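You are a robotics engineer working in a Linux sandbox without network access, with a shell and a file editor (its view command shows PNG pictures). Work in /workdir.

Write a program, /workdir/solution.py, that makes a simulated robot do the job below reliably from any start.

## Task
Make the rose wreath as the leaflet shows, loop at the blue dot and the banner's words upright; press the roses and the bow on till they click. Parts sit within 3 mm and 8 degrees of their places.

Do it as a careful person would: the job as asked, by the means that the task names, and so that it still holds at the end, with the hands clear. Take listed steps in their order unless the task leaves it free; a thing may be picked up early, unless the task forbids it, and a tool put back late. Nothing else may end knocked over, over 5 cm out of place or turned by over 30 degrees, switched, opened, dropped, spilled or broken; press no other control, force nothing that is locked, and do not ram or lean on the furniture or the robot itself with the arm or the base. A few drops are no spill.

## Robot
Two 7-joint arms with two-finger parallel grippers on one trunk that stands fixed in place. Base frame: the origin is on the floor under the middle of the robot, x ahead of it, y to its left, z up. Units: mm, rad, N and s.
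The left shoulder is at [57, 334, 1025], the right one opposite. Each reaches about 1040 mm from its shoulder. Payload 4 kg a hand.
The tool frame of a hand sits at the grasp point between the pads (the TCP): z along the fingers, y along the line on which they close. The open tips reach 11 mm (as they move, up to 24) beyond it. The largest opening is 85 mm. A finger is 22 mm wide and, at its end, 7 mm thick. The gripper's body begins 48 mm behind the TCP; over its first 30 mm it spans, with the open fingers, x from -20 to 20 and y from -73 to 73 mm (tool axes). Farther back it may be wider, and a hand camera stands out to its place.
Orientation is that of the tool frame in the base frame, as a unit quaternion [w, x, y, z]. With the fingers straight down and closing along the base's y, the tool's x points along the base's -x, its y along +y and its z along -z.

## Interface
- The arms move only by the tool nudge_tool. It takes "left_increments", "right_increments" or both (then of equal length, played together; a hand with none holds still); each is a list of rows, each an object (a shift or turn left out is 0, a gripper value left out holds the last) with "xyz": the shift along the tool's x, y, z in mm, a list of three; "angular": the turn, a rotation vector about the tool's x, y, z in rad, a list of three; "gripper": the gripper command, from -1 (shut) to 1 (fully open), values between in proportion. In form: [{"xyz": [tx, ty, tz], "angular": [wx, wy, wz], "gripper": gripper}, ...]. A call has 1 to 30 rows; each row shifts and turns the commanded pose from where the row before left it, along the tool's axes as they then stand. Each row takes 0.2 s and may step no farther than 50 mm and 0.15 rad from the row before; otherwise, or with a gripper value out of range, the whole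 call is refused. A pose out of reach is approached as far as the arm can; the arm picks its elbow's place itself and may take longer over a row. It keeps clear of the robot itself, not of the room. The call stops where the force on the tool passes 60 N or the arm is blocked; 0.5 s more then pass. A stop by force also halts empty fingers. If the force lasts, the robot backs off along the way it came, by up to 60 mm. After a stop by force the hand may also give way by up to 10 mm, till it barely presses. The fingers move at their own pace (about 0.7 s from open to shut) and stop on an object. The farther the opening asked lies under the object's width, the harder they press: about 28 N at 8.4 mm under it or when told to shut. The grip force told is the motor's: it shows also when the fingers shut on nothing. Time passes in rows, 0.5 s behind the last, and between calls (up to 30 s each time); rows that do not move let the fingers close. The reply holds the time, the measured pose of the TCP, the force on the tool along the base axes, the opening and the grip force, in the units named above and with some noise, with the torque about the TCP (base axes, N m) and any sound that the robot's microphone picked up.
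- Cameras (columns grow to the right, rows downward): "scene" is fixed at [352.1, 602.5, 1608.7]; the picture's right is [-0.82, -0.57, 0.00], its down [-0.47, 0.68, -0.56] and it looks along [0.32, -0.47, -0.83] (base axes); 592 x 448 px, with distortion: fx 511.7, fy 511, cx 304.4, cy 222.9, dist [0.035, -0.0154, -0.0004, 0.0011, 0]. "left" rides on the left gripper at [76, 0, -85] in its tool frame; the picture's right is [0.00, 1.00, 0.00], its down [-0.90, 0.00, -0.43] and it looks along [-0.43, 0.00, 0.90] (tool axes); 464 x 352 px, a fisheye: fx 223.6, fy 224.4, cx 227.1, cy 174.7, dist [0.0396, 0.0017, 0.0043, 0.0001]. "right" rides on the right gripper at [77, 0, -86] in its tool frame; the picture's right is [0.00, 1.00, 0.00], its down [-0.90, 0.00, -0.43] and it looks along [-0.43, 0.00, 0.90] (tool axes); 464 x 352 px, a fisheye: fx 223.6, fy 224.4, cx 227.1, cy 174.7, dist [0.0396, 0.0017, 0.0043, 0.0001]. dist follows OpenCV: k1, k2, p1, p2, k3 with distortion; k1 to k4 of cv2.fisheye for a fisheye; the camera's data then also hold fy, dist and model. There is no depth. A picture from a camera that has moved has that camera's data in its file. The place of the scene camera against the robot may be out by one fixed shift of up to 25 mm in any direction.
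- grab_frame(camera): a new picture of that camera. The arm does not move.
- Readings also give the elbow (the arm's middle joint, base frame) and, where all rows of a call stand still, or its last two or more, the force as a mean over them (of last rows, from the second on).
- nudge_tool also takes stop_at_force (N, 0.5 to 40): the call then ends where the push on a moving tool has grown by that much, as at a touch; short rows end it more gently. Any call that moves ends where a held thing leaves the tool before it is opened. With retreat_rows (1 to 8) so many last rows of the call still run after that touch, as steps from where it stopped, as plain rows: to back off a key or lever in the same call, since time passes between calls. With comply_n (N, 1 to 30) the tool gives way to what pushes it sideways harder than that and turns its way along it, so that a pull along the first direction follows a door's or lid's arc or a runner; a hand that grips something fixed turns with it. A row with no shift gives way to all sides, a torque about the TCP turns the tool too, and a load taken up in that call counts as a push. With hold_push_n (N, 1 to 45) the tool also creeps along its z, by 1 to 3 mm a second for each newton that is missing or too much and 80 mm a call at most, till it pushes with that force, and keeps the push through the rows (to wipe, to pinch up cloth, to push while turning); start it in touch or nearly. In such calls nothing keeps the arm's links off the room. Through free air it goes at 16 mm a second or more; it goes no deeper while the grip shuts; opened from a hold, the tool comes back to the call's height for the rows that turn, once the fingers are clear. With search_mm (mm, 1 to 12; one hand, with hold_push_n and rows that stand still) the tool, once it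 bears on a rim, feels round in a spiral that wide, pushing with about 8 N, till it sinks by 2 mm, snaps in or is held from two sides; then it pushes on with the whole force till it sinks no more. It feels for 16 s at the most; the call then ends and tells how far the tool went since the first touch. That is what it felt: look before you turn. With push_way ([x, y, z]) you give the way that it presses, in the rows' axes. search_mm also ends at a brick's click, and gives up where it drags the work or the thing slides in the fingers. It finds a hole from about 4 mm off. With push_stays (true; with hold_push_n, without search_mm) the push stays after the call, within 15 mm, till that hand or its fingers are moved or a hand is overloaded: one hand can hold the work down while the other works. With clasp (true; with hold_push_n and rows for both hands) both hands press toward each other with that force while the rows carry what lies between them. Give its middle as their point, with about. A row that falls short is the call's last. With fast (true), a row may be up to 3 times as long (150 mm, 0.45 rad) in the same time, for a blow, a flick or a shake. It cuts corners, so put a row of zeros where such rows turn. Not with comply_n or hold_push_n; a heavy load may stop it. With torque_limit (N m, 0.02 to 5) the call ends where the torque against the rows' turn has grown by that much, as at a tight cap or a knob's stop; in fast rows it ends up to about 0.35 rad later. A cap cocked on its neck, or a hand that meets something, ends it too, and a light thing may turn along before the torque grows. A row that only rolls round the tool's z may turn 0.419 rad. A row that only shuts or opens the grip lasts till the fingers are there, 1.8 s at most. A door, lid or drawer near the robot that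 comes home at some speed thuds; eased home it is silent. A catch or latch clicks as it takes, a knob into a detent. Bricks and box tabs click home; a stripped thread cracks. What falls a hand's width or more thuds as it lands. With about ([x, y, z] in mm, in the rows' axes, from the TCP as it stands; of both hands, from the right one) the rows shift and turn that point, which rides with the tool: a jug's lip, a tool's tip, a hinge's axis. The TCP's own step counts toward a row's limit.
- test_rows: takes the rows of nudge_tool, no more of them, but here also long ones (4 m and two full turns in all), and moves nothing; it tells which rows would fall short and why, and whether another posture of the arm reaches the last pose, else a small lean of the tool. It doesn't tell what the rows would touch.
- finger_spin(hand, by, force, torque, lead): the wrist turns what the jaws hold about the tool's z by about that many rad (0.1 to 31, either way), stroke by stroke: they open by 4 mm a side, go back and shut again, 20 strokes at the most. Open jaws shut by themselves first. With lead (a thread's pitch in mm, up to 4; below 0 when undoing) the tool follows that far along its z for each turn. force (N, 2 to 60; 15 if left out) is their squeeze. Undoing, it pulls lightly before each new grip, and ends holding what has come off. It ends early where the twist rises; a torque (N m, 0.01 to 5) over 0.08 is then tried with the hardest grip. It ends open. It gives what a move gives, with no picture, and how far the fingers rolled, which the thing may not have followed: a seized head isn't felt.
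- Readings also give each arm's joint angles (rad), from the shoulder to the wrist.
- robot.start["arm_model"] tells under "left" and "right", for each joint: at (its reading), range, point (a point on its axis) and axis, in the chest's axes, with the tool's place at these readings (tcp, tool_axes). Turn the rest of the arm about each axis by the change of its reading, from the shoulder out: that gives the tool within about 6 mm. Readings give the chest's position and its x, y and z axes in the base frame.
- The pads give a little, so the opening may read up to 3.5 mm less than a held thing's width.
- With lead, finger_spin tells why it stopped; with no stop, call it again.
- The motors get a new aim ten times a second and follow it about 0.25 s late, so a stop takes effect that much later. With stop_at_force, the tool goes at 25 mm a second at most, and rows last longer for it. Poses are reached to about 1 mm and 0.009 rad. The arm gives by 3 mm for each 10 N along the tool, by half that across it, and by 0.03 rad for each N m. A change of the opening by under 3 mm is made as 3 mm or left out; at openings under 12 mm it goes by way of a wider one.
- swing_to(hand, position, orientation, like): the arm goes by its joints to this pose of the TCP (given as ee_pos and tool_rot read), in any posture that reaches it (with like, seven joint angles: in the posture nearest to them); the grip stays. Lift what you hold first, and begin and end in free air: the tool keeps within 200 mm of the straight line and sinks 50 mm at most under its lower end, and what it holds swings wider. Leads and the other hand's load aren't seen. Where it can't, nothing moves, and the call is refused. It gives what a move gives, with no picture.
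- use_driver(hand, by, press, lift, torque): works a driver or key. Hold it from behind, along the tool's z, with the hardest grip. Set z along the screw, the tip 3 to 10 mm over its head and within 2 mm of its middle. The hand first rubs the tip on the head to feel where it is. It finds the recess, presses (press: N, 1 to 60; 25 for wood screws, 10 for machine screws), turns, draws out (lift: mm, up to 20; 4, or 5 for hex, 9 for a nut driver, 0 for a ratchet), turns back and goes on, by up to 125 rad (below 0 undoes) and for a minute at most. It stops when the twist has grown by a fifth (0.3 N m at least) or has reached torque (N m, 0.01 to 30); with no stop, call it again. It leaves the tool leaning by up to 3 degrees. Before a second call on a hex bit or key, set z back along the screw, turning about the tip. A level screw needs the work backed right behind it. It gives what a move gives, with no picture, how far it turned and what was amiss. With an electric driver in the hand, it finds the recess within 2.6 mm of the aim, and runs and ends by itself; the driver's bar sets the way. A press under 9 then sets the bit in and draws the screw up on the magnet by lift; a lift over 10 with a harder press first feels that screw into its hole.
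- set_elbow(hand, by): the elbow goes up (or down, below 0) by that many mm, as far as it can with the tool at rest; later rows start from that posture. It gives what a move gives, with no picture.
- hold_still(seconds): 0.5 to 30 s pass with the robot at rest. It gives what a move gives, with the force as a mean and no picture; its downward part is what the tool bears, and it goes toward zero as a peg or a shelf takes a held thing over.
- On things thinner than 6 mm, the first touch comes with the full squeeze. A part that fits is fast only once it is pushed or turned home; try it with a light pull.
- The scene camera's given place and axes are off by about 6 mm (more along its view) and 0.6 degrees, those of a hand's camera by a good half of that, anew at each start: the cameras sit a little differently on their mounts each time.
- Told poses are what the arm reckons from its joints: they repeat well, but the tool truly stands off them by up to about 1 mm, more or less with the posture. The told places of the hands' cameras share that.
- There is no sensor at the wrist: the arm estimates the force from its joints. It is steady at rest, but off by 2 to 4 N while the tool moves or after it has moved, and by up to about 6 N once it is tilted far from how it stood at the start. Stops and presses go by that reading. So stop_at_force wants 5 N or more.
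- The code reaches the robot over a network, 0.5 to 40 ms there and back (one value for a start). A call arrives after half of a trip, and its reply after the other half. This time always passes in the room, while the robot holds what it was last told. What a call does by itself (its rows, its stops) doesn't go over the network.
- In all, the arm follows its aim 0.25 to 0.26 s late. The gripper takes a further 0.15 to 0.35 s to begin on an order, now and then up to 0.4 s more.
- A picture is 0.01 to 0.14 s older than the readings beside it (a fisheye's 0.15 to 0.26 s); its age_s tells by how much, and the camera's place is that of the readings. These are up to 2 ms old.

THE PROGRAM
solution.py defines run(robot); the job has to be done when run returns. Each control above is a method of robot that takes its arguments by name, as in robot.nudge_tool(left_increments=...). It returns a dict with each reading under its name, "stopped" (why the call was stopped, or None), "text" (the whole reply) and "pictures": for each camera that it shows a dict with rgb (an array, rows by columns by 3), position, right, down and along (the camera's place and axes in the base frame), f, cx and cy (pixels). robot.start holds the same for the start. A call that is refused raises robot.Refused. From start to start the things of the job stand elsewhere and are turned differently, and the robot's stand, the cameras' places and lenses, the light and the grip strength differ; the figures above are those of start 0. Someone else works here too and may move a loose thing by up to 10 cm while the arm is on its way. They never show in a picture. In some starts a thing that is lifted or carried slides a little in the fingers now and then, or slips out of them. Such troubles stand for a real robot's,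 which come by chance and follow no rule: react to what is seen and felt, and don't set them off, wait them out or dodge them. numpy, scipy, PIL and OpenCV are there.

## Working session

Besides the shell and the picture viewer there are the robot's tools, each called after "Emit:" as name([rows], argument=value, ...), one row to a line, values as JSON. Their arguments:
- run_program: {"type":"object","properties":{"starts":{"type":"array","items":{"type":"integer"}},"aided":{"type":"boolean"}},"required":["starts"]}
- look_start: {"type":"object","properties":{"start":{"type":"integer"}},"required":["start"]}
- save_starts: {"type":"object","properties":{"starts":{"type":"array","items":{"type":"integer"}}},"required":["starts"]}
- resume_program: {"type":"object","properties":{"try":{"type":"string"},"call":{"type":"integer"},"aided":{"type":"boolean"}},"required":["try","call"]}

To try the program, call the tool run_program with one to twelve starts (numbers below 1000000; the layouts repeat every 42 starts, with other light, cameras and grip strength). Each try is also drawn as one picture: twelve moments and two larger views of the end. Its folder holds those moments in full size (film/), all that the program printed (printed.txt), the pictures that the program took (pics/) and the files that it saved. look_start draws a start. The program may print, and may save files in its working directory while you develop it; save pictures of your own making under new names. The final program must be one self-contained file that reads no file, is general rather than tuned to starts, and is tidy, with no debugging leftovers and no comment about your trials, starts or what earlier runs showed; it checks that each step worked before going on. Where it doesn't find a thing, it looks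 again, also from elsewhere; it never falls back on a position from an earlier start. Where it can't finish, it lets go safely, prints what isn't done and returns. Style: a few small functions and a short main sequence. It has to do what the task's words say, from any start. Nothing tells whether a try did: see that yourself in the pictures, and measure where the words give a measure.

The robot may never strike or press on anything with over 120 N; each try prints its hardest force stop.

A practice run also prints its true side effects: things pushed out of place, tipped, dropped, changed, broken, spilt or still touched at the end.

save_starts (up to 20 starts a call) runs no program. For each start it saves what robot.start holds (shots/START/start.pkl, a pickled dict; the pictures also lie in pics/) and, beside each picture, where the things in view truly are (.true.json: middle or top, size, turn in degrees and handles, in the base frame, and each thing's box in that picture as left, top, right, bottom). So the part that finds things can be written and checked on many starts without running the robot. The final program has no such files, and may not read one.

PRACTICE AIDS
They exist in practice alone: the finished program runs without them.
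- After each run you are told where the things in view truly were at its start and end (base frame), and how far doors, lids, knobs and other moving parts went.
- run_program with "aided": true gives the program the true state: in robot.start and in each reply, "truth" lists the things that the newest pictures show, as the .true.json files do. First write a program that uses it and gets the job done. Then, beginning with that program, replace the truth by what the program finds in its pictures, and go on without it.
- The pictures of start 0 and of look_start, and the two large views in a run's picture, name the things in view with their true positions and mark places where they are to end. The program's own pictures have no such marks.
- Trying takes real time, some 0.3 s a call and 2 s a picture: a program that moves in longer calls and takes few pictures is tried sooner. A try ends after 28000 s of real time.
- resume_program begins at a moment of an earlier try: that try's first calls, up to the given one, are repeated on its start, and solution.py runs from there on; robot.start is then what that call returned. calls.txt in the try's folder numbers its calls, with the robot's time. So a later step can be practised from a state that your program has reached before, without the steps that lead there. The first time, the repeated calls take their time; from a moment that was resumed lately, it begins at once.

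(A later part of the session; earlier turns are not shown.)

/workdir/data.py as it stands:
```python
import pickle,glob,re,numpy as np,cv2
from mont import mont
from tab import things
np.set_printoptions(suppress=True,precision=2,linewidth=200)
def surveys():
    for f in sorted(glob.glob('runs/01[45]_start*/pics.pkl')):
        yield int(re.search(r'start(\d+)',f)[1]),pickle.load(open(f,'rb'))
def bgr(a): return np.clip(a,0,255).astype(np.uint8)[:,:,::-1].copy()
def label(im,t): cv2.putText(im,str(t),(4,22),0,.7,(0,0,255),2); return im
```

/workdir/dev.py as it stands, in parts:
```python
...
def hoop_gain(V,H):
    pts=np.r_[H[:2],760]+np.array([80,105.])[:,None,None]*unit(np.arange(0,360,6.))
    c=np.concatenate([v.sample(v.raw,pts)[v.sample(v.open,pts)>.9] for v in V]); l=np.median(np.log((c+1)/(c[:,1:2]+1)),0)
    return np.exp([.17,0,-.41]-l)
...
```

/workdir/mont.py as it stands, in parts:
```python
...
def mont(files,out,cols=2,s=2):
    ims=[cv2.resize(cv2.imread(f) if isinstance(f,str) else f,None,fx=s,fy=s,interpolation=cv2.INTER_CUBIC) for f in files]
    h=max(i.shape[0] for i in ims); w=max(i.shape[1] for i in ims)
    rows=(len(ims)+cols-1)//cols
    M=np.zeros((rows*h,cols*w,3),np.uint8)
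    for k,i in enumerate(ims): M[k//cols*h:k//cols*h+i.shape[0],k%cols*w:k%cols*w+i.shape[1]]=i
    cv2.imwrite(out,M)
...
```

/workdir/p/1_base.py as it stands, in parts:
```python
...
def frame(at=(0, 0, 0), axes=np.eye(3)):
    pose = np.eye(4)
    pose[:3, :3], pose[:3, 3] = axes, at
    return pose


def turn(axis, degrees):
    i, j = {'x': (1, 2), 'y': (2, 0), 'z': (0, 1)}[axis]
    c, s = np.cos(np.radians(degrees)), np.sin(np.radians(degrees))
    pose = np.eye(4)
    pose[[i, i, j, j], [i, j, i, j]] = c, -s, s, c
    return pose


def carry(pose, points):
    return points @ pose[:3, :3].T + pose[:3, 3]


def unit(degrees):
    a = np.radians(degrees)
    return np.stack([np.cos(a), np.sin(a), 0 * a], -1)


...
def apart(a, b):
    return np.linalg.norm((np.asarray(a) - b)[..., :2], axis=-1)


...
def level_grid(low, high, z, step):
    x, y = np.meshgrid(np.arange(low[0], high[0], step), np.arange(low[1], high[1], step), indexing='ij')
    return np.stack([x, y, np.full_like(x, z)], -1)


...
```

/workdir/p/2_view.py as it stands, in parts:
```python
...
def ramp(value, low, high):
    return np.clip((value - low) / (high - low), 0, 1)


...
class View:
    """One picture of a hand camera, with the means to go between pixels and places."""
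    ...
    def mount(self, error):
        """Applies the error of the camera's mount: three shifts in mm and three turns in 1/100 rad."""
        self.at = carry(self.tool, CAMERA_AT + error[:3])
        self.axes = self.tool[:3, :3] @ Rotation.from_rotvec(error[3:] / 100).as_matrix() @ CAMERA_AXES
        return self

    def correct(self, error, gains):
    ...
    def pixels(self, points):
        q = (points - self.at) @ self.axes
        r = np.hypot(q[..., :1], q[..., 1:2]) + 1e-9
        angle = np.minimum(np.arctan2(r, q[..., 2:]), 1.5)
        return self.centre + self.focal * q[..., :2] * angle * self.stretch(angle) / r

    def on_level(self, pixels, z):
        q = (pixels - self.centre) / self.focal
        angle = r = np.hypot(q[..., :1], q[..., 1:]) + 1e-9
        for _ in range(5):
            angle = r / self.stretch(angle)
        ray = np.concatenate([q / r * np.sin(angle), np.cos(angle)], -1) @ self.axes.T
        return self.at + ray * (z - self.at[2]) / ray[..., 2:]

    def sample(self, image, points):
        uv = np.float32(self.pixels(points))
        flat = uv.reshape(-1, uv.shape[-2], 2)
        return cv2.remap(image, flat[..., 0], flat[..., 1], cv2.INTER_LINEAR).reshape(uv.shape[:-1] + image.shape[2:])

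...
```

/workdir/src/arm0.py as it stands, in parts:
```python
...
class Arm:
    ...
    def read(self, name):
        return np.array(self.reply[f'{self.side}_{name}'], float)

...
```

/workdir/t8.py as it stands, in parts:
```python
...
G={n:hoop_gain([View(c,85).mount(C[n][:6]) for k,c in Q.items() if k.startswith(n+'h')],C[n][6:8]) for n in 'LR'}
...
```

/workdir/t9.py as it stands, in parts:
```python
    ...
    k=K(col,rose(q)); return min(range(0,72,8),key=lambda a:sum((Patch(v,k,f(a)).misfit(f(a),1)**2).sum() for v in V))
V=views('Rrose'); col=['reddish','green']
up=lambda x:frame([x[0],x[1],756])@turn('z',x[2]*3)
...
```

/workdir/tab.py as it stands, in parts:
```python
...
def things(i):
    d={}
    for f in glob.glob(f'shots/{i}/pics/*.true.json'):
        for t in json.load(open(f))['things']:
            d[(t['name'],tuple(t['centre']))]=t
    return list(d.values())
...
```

View /workdir/v/a.png

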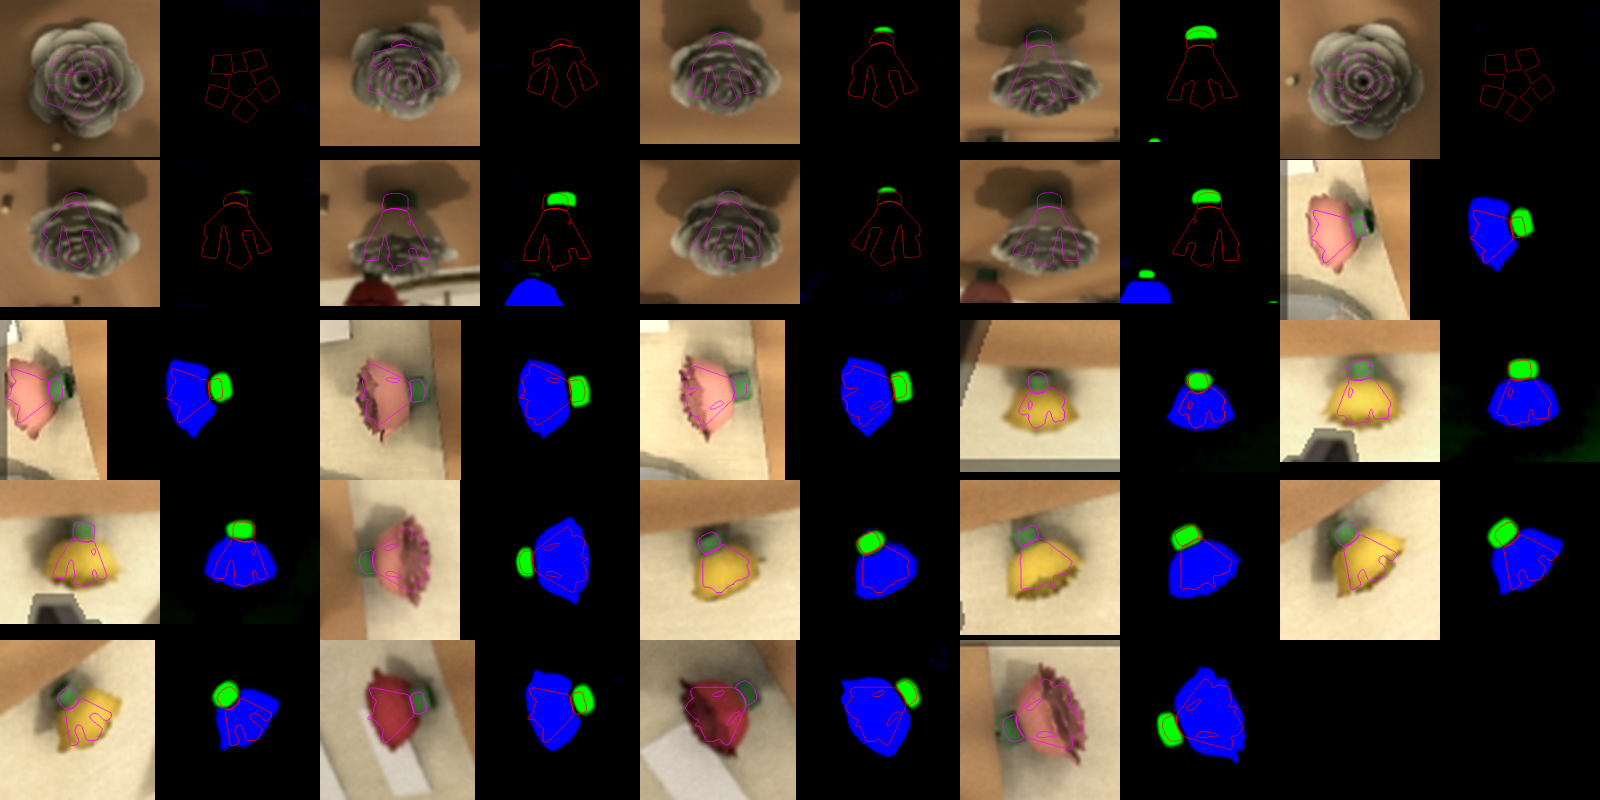

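```bash
cd /workdir && sed -i "s/^V=views('Rrose'); col=\['reddish','green'\]/COLOURS['pale']=lambda a,b,l: ramp(a,.115,.06)*ramp(a,-.06,0)\nV=views('Rrose'); col=['pale','green']/" t9.py && time python t9.py
```

```text
24 [ 700. -555.  765.] [730.0, 801.0] 4
30 [ 757. -333.  765.] [730.0, 801.0] 3
54 [ 536. -193.  765.] [730.0, 801.0] 1
60 [ 819. -376.  765.] [733.0, 798.0] 4
61 [ 562. -512.  765.] [730.0, 801.0] 2
82 [ 533. -188.  765.] [733.0, 798.0] 1
shape [ 6.32 10.26 12.46  9.42 12.24 20.84 27.65 24.5  27.37  4.48 22.52 11.73 33.74] res 3121.5056
 pose [ 518.42 -265.47    3.7 ]
 pose [ 699.66 -557.36  759.96   90.81   20.95    9.86]
 pose [ 757.55 -333.72  765.16   -0.22   19.77   13.1 ]
 pose [ 535.84 -190.84  760.75   30.76   22.13   13.83]
 pose [ 818.25 -372.78  766.71    6.13   18.97   12.08]
 pose [ 560.23 -512.25  763.43   88.55   21.15   12.12]
 pose [ 531.37 -187.52  763.44   35.58   21.2    10.92]
real	0m7.861s
user	0m11.007s
sys	0m0.563s
```

View /workdir/v/a.png

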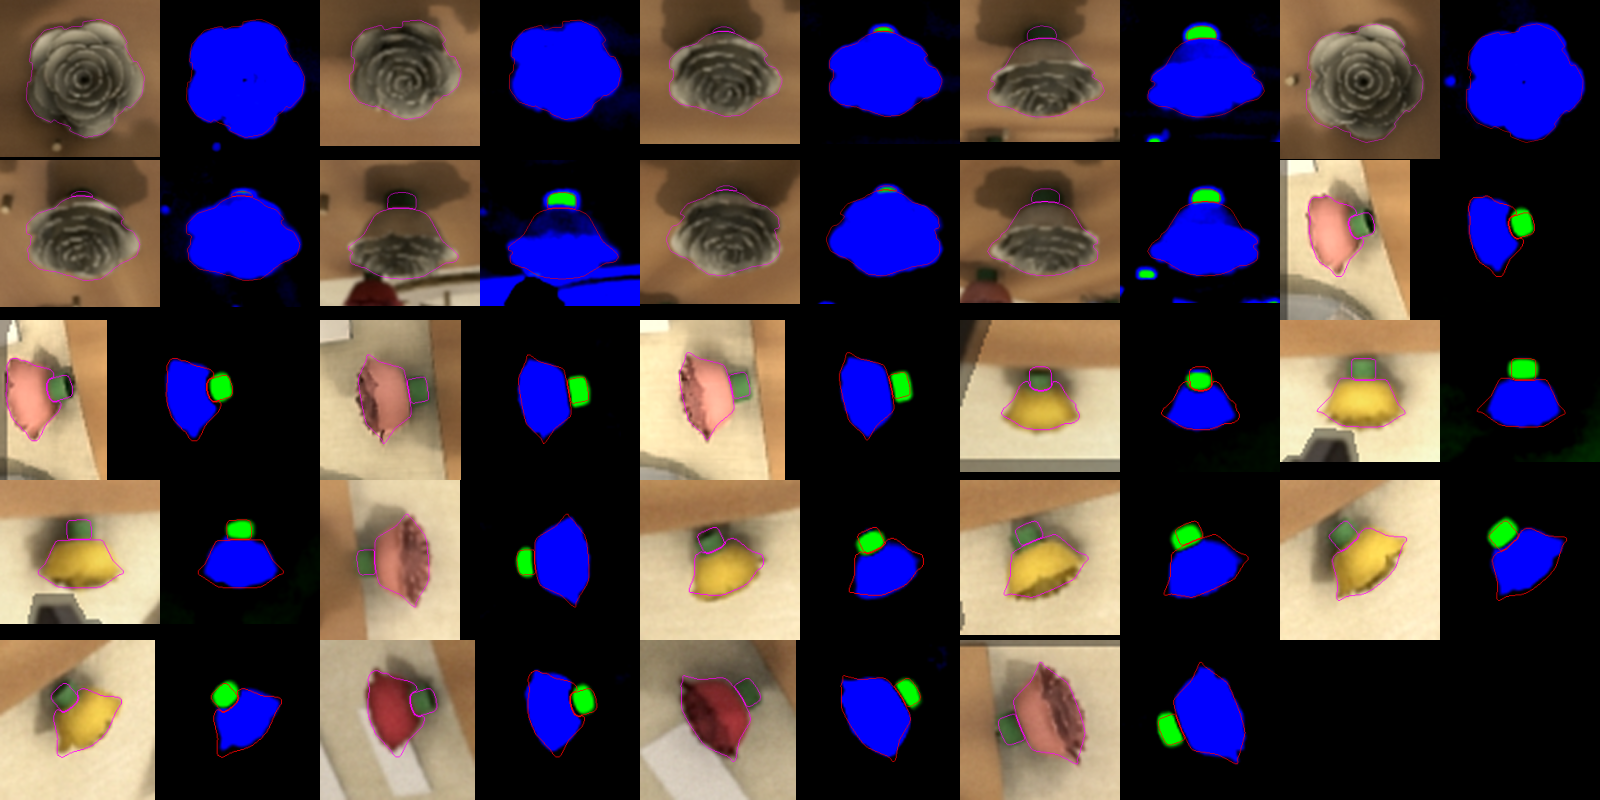

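```bash
cd /workdir && cat > t10.py <<'E'
from t8 import *
cal=pickle.load(open('cal.pkl','rb')); A=[]
for s,P in surveys():
    x=cal[s,'R'][0]; g=hoop_gain([View(P[f'Rh{i}'],85).mount(x[:6]) for i in range(10)],x[6:8])
    W=[View(P[k],85).correct(x[:6],g) for k in P if k[:2] in('Rb','Rh')]
    for i,t in enumerate([t for t in things(s%42) if t['name']=='wreath rose' and t['tilt']<3]):
        c=np.array(t['centre'],float)+[0,0,10]; v=min(W,key=lambda v:apart(v.at,c))
        if apart(v.at,c)>45: continue
        g_=level_grid((-30,-30),(30,30),0,.3)[:,::-1]; im=v.sample(v.rgb,carry(frame(c)@turn('z',t['yaw']),g_)); im=bgr(255*(im/im.max())**.7)
        cv2.circle(im,(100,100),2,(255,0,0),-1); A.append(label(im,s))
mont(A[:32],'v/a.png',8,1)
E
python t10.py
```

```text
(no output)
```

View /workdir/v/a.png

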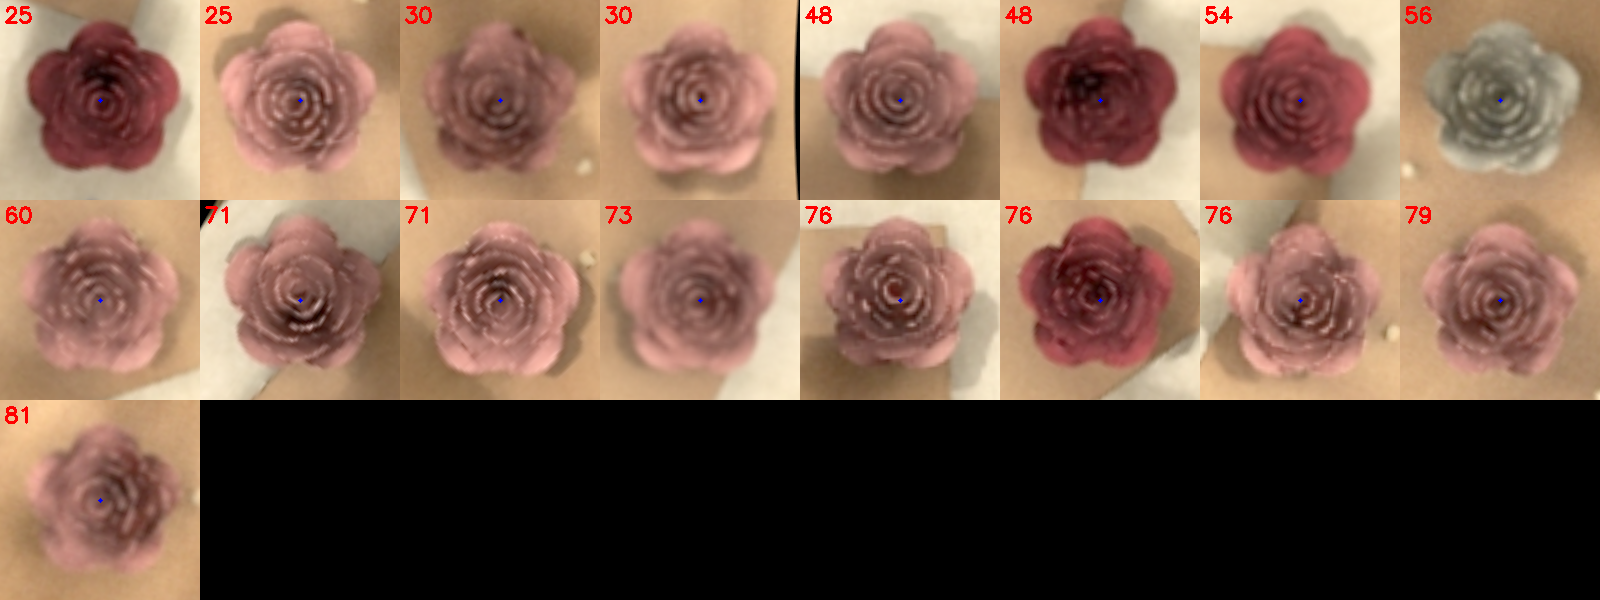

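```bash
cd /workdir && cat >> dev.py <<'E'
def survey_views(s,P,n,pre):
    x=pickle.load(open('cal.pkl','rb'))[s,n][0]; g=hoop_gain([View(P[f'{n}h{i}'],85).mount(x[:6]) for i in range(10)],x[6:8])
    return [View(P[k],85).correct(x[:6],g) for k in P if k.startswith(pre)],np.r_[x[6:8],760]
E
cat > t10.py <<'E'
from t8 import *
S=dict(surveys()); A=[]
def feats(v):
    red, green, blue = np.moveaxis(cv2.GaussianBlur(v.rgb, (0, 0), .7), -1, 0); light = red + green + blue + 6
    return (red - green) / light, (blue - green) / light, np.log(light)
def g(x,lo,hi): return cv2.cvtColor(np.uint8(255*ramp(x,lo,hi)),cv2.COLOR_GRAY2BGR)
I=[]
for s,k,uv in((48,0,(280,245)),(48,2,(437,118)),(71,2,(438,108)),(76,2,(418,112))):
    W,H=survey_views(s,S[s],'R','Rb'); I.append((W[k],uv))
W,H=survey_views(48,S[48],'R','Rh'); v0=I[0][0]; p=v0.on_level(np.array([280,245.]),765); print(p)
W=sorted([v for v in W if v.sample(v.open,p[None])[0]>.9],key=lambda v:np.linalg.norm(v.at-p))
I+=[(v,v.pixels(p)) for v in W[:2]]
Q8=pickle.load(open('runs/008_start32/pics.pkl','rb'))
I+=[(View(Q8['p0'],42).correct(C['R'][:6],G['R']),(222,225)),(View(Q8['u0'],58).correct(C['R'][:6],G['R']),(222,185))]
for v,uv in I:
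    a,b,l=feats(v); rough=cv2.GaussianBlur(np.abs(l-cv2.medianBlur(l,5)),(0,0),1.5)
    for im in (bgr(v.rgb),g(a,-.03,.13),g(b,-.16,0),g(l,4.3,6.6),g(rough,0,.03)):
        A.append(cv2.getRectSubPix(im,(100,100),tuple(map(float,uv))))
mont(A,'v/a.png',10,1.6)
E
python t10.py
```

```text
[789.16 -87.19 765.  ]
```

View /workdir/v/a.png

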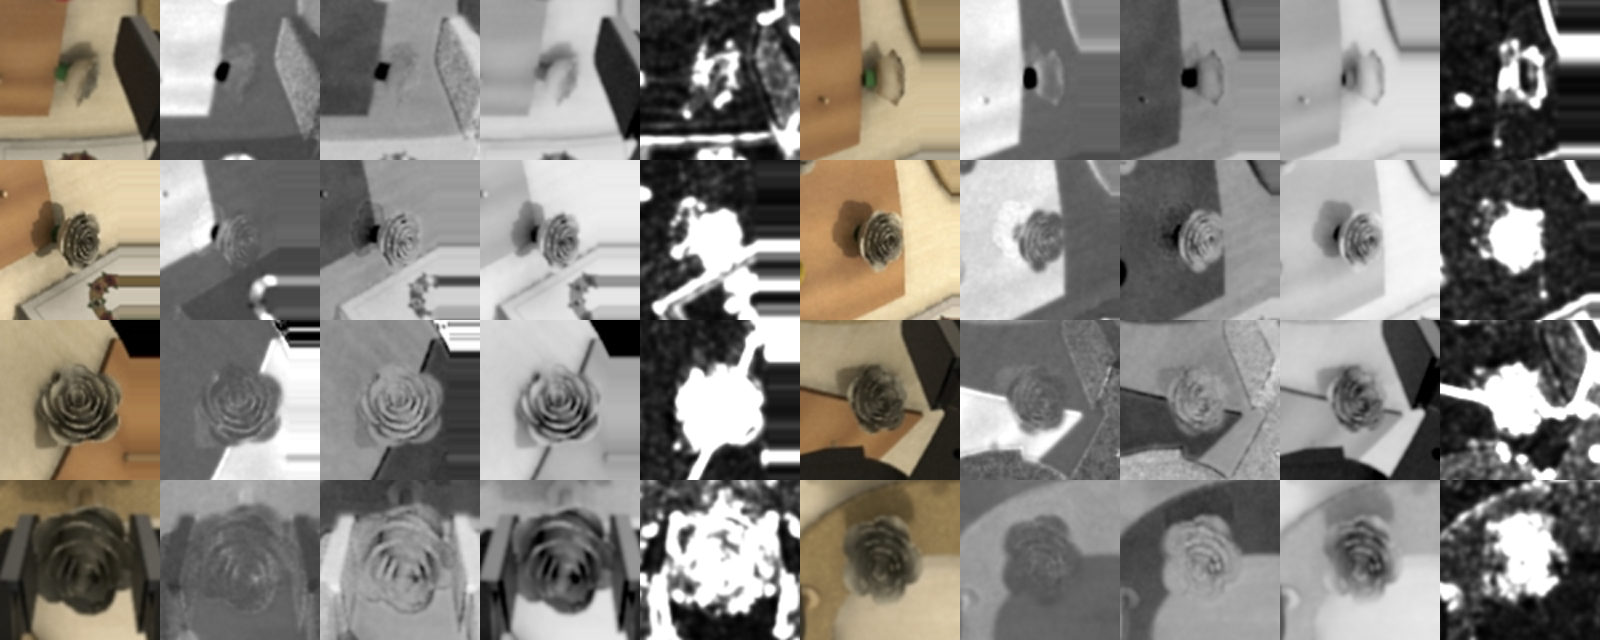

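```bash
cd /workdir && python - <<'E'
s=open('t10.py').read()
s=s[:s.index('for v,uv in I:')]+'''
I+=[(View(Q[k],85).correct(C['R'][:6],G['R']),None) for k in('Rrose0','Rrose1')]
k=cv2.getStructuringElement(cv2.MORPH_ELLIPSE,(11,11))
for v,uv in I:
    if uv is None: uv=v.pixels(np.array([519,-267,780.]))
    a,b,l=feats(v); l=cv2.GaussianBlur(l,(0,0),.5)
    rough=cv2.morphologyEx(l,cv2.MORPH_CLOSE,k)-cv2.morphologyEx(l,cv2.MORPH_OPEN,k)
    pale=ramp(a,.105,.065)*ramp(a,-.04,0)*ramp(b,-.125,-.095)
    m=pale*ramp(cv2.morphologyEx(rough,cv2.MORPH_CLOSE,k),.06,.16)
    print(np.median(rough[v.open>0]))
    for im in (bgr(v.rgb),g(rough,0,.3),g(pale,0,1),g(m,0,1),g(ramp(a-b,.22,.14),0,1)):
        A.append(cv2.getRectSubPix(im,(110,110),tuple(map(float,uv))))
mont(A,'v/a.png',10,1.45)
'''
open('t10.py','w').write(s)
E
python t10.py
```

```text
[789.16 -87.19 765.  ]
0.015895844
0.012332916
0.014296293
0.016321898
0.018346786
0.018839836
0.014857292
0.01525116
0.007727623
0.009029865
```

View /workdir/v/a.png

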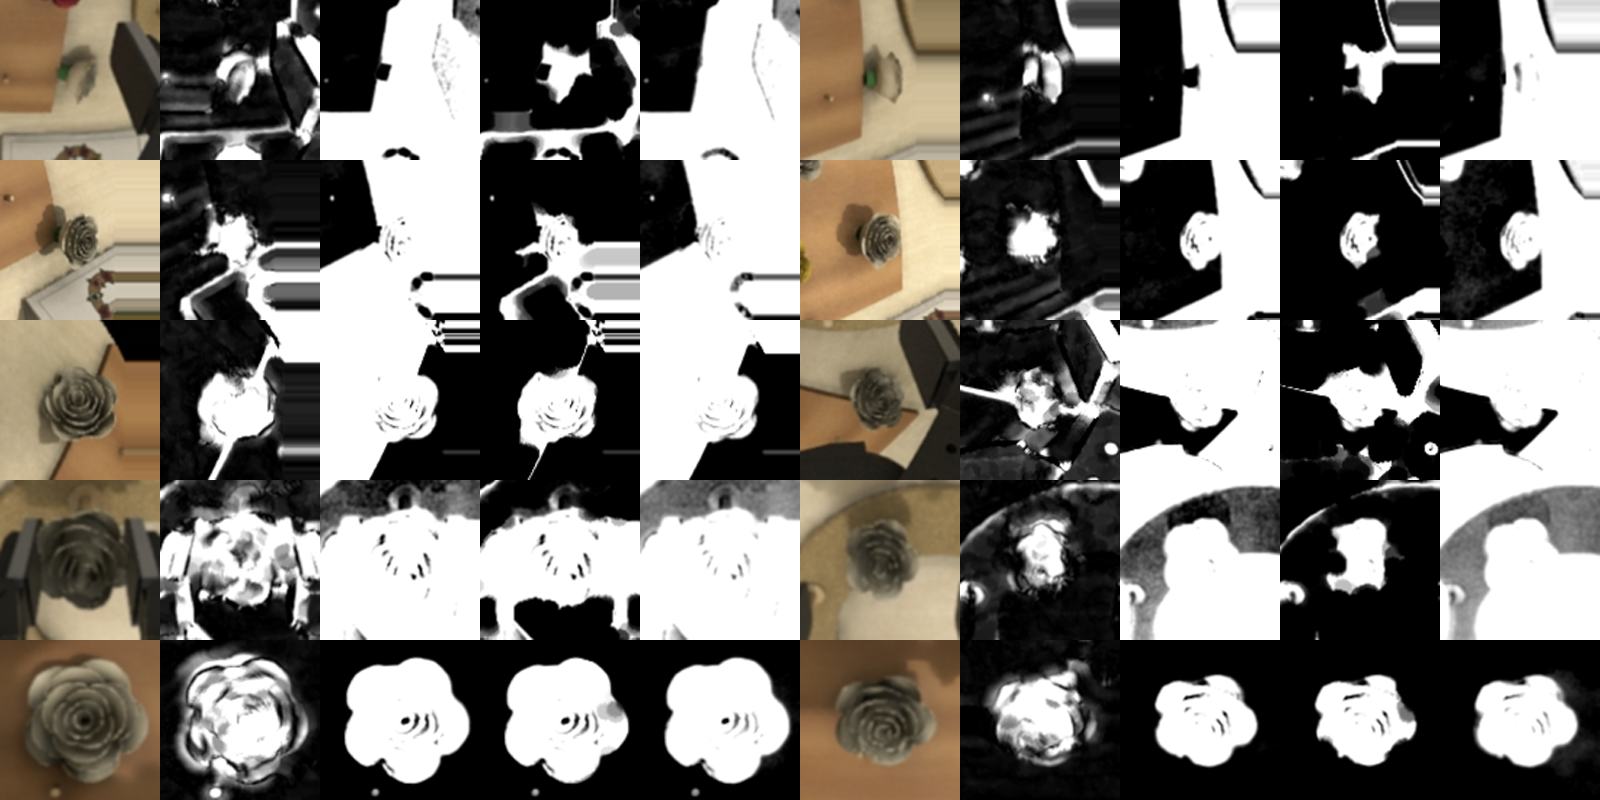

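```bash
cd /workdir && cat > t10.py <<'E'
from t8 import *
A=[]
for s,P in surveys():
    W,H=survey_views(s,P,'R','Rb'); v=W[2]
    red, green, blue = np.moveaxis(cv2.GaussianBlur(v.rgb, (0, 0), 1.5), -1, 0); light = red + green + blue + 6
    a,b=(red - green) / light, (blue - green) / light
    Wh,H=survey_views(s,P,'R','Rh'); c=np.median(np.concatenate([w.sample(w.rgb,H+50*unit(np.arange(0,360,10.))-[0,0,10]) for w in Wh]),0); bt=(c[2]-c[1])/(c.sum()+6); at=(c[0]-c[1])/(c.sum()+6)
    print(s,'%.3f %.3f'%(at,bt),c.round(),'clip %.2f'%(v.raw.max(-1)>252).mean(),end=' | ')
    im=bgr(v.rgb); im[(b>bt+.014)]=im[(b>bt+.014)]*.5+[128,0,0]; im[v.open<.5]//=3
    A.append(label(im[:310],s))
mont(A,'v/a.png',4,.85)
E
python t10.py
```

```text
24 0.027 -0.062 [263. 244. 199.] clip 0.02 | 25 0.030 -0.056 [202. 185. 154.] clip 0.00 | 30 0.017 -0.055 [234. 223. 187.] clip 0.02 | 43 0.032 -0.061 [205. 188. 154.] clip 0.00 | 48 0.031 -0.062 [199. 183. 149.] clip 0.00 | 54 0.029 -0.061 [236. 218. 179.] clip 0.09 | 56 0.030 -0.061 [214. 196. 161.] clip 0.00 | 60 0.030 -0.062 [225. 206. 168.] clip 0.06 | 61 0.029 -0.058 [193. 178. 147.] clip 0.00 | 71 0.032 -0.057 [211. 193. 161.] clip 0.00 | 73 0.031 -0.067 [176. 162. 130.] clip 0.00 | 76 0.028 -0.061 [230. 212. 174.] clip 0.00 | 79 0.029 -0.058 [177. 163. 135.] clip 0.00 | 81 0.032 -0.063 [239. 218. 178.] clip 0.05 | 82 0.031 -0.059 [212. 194. 160.] clip 0.00 | 
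```

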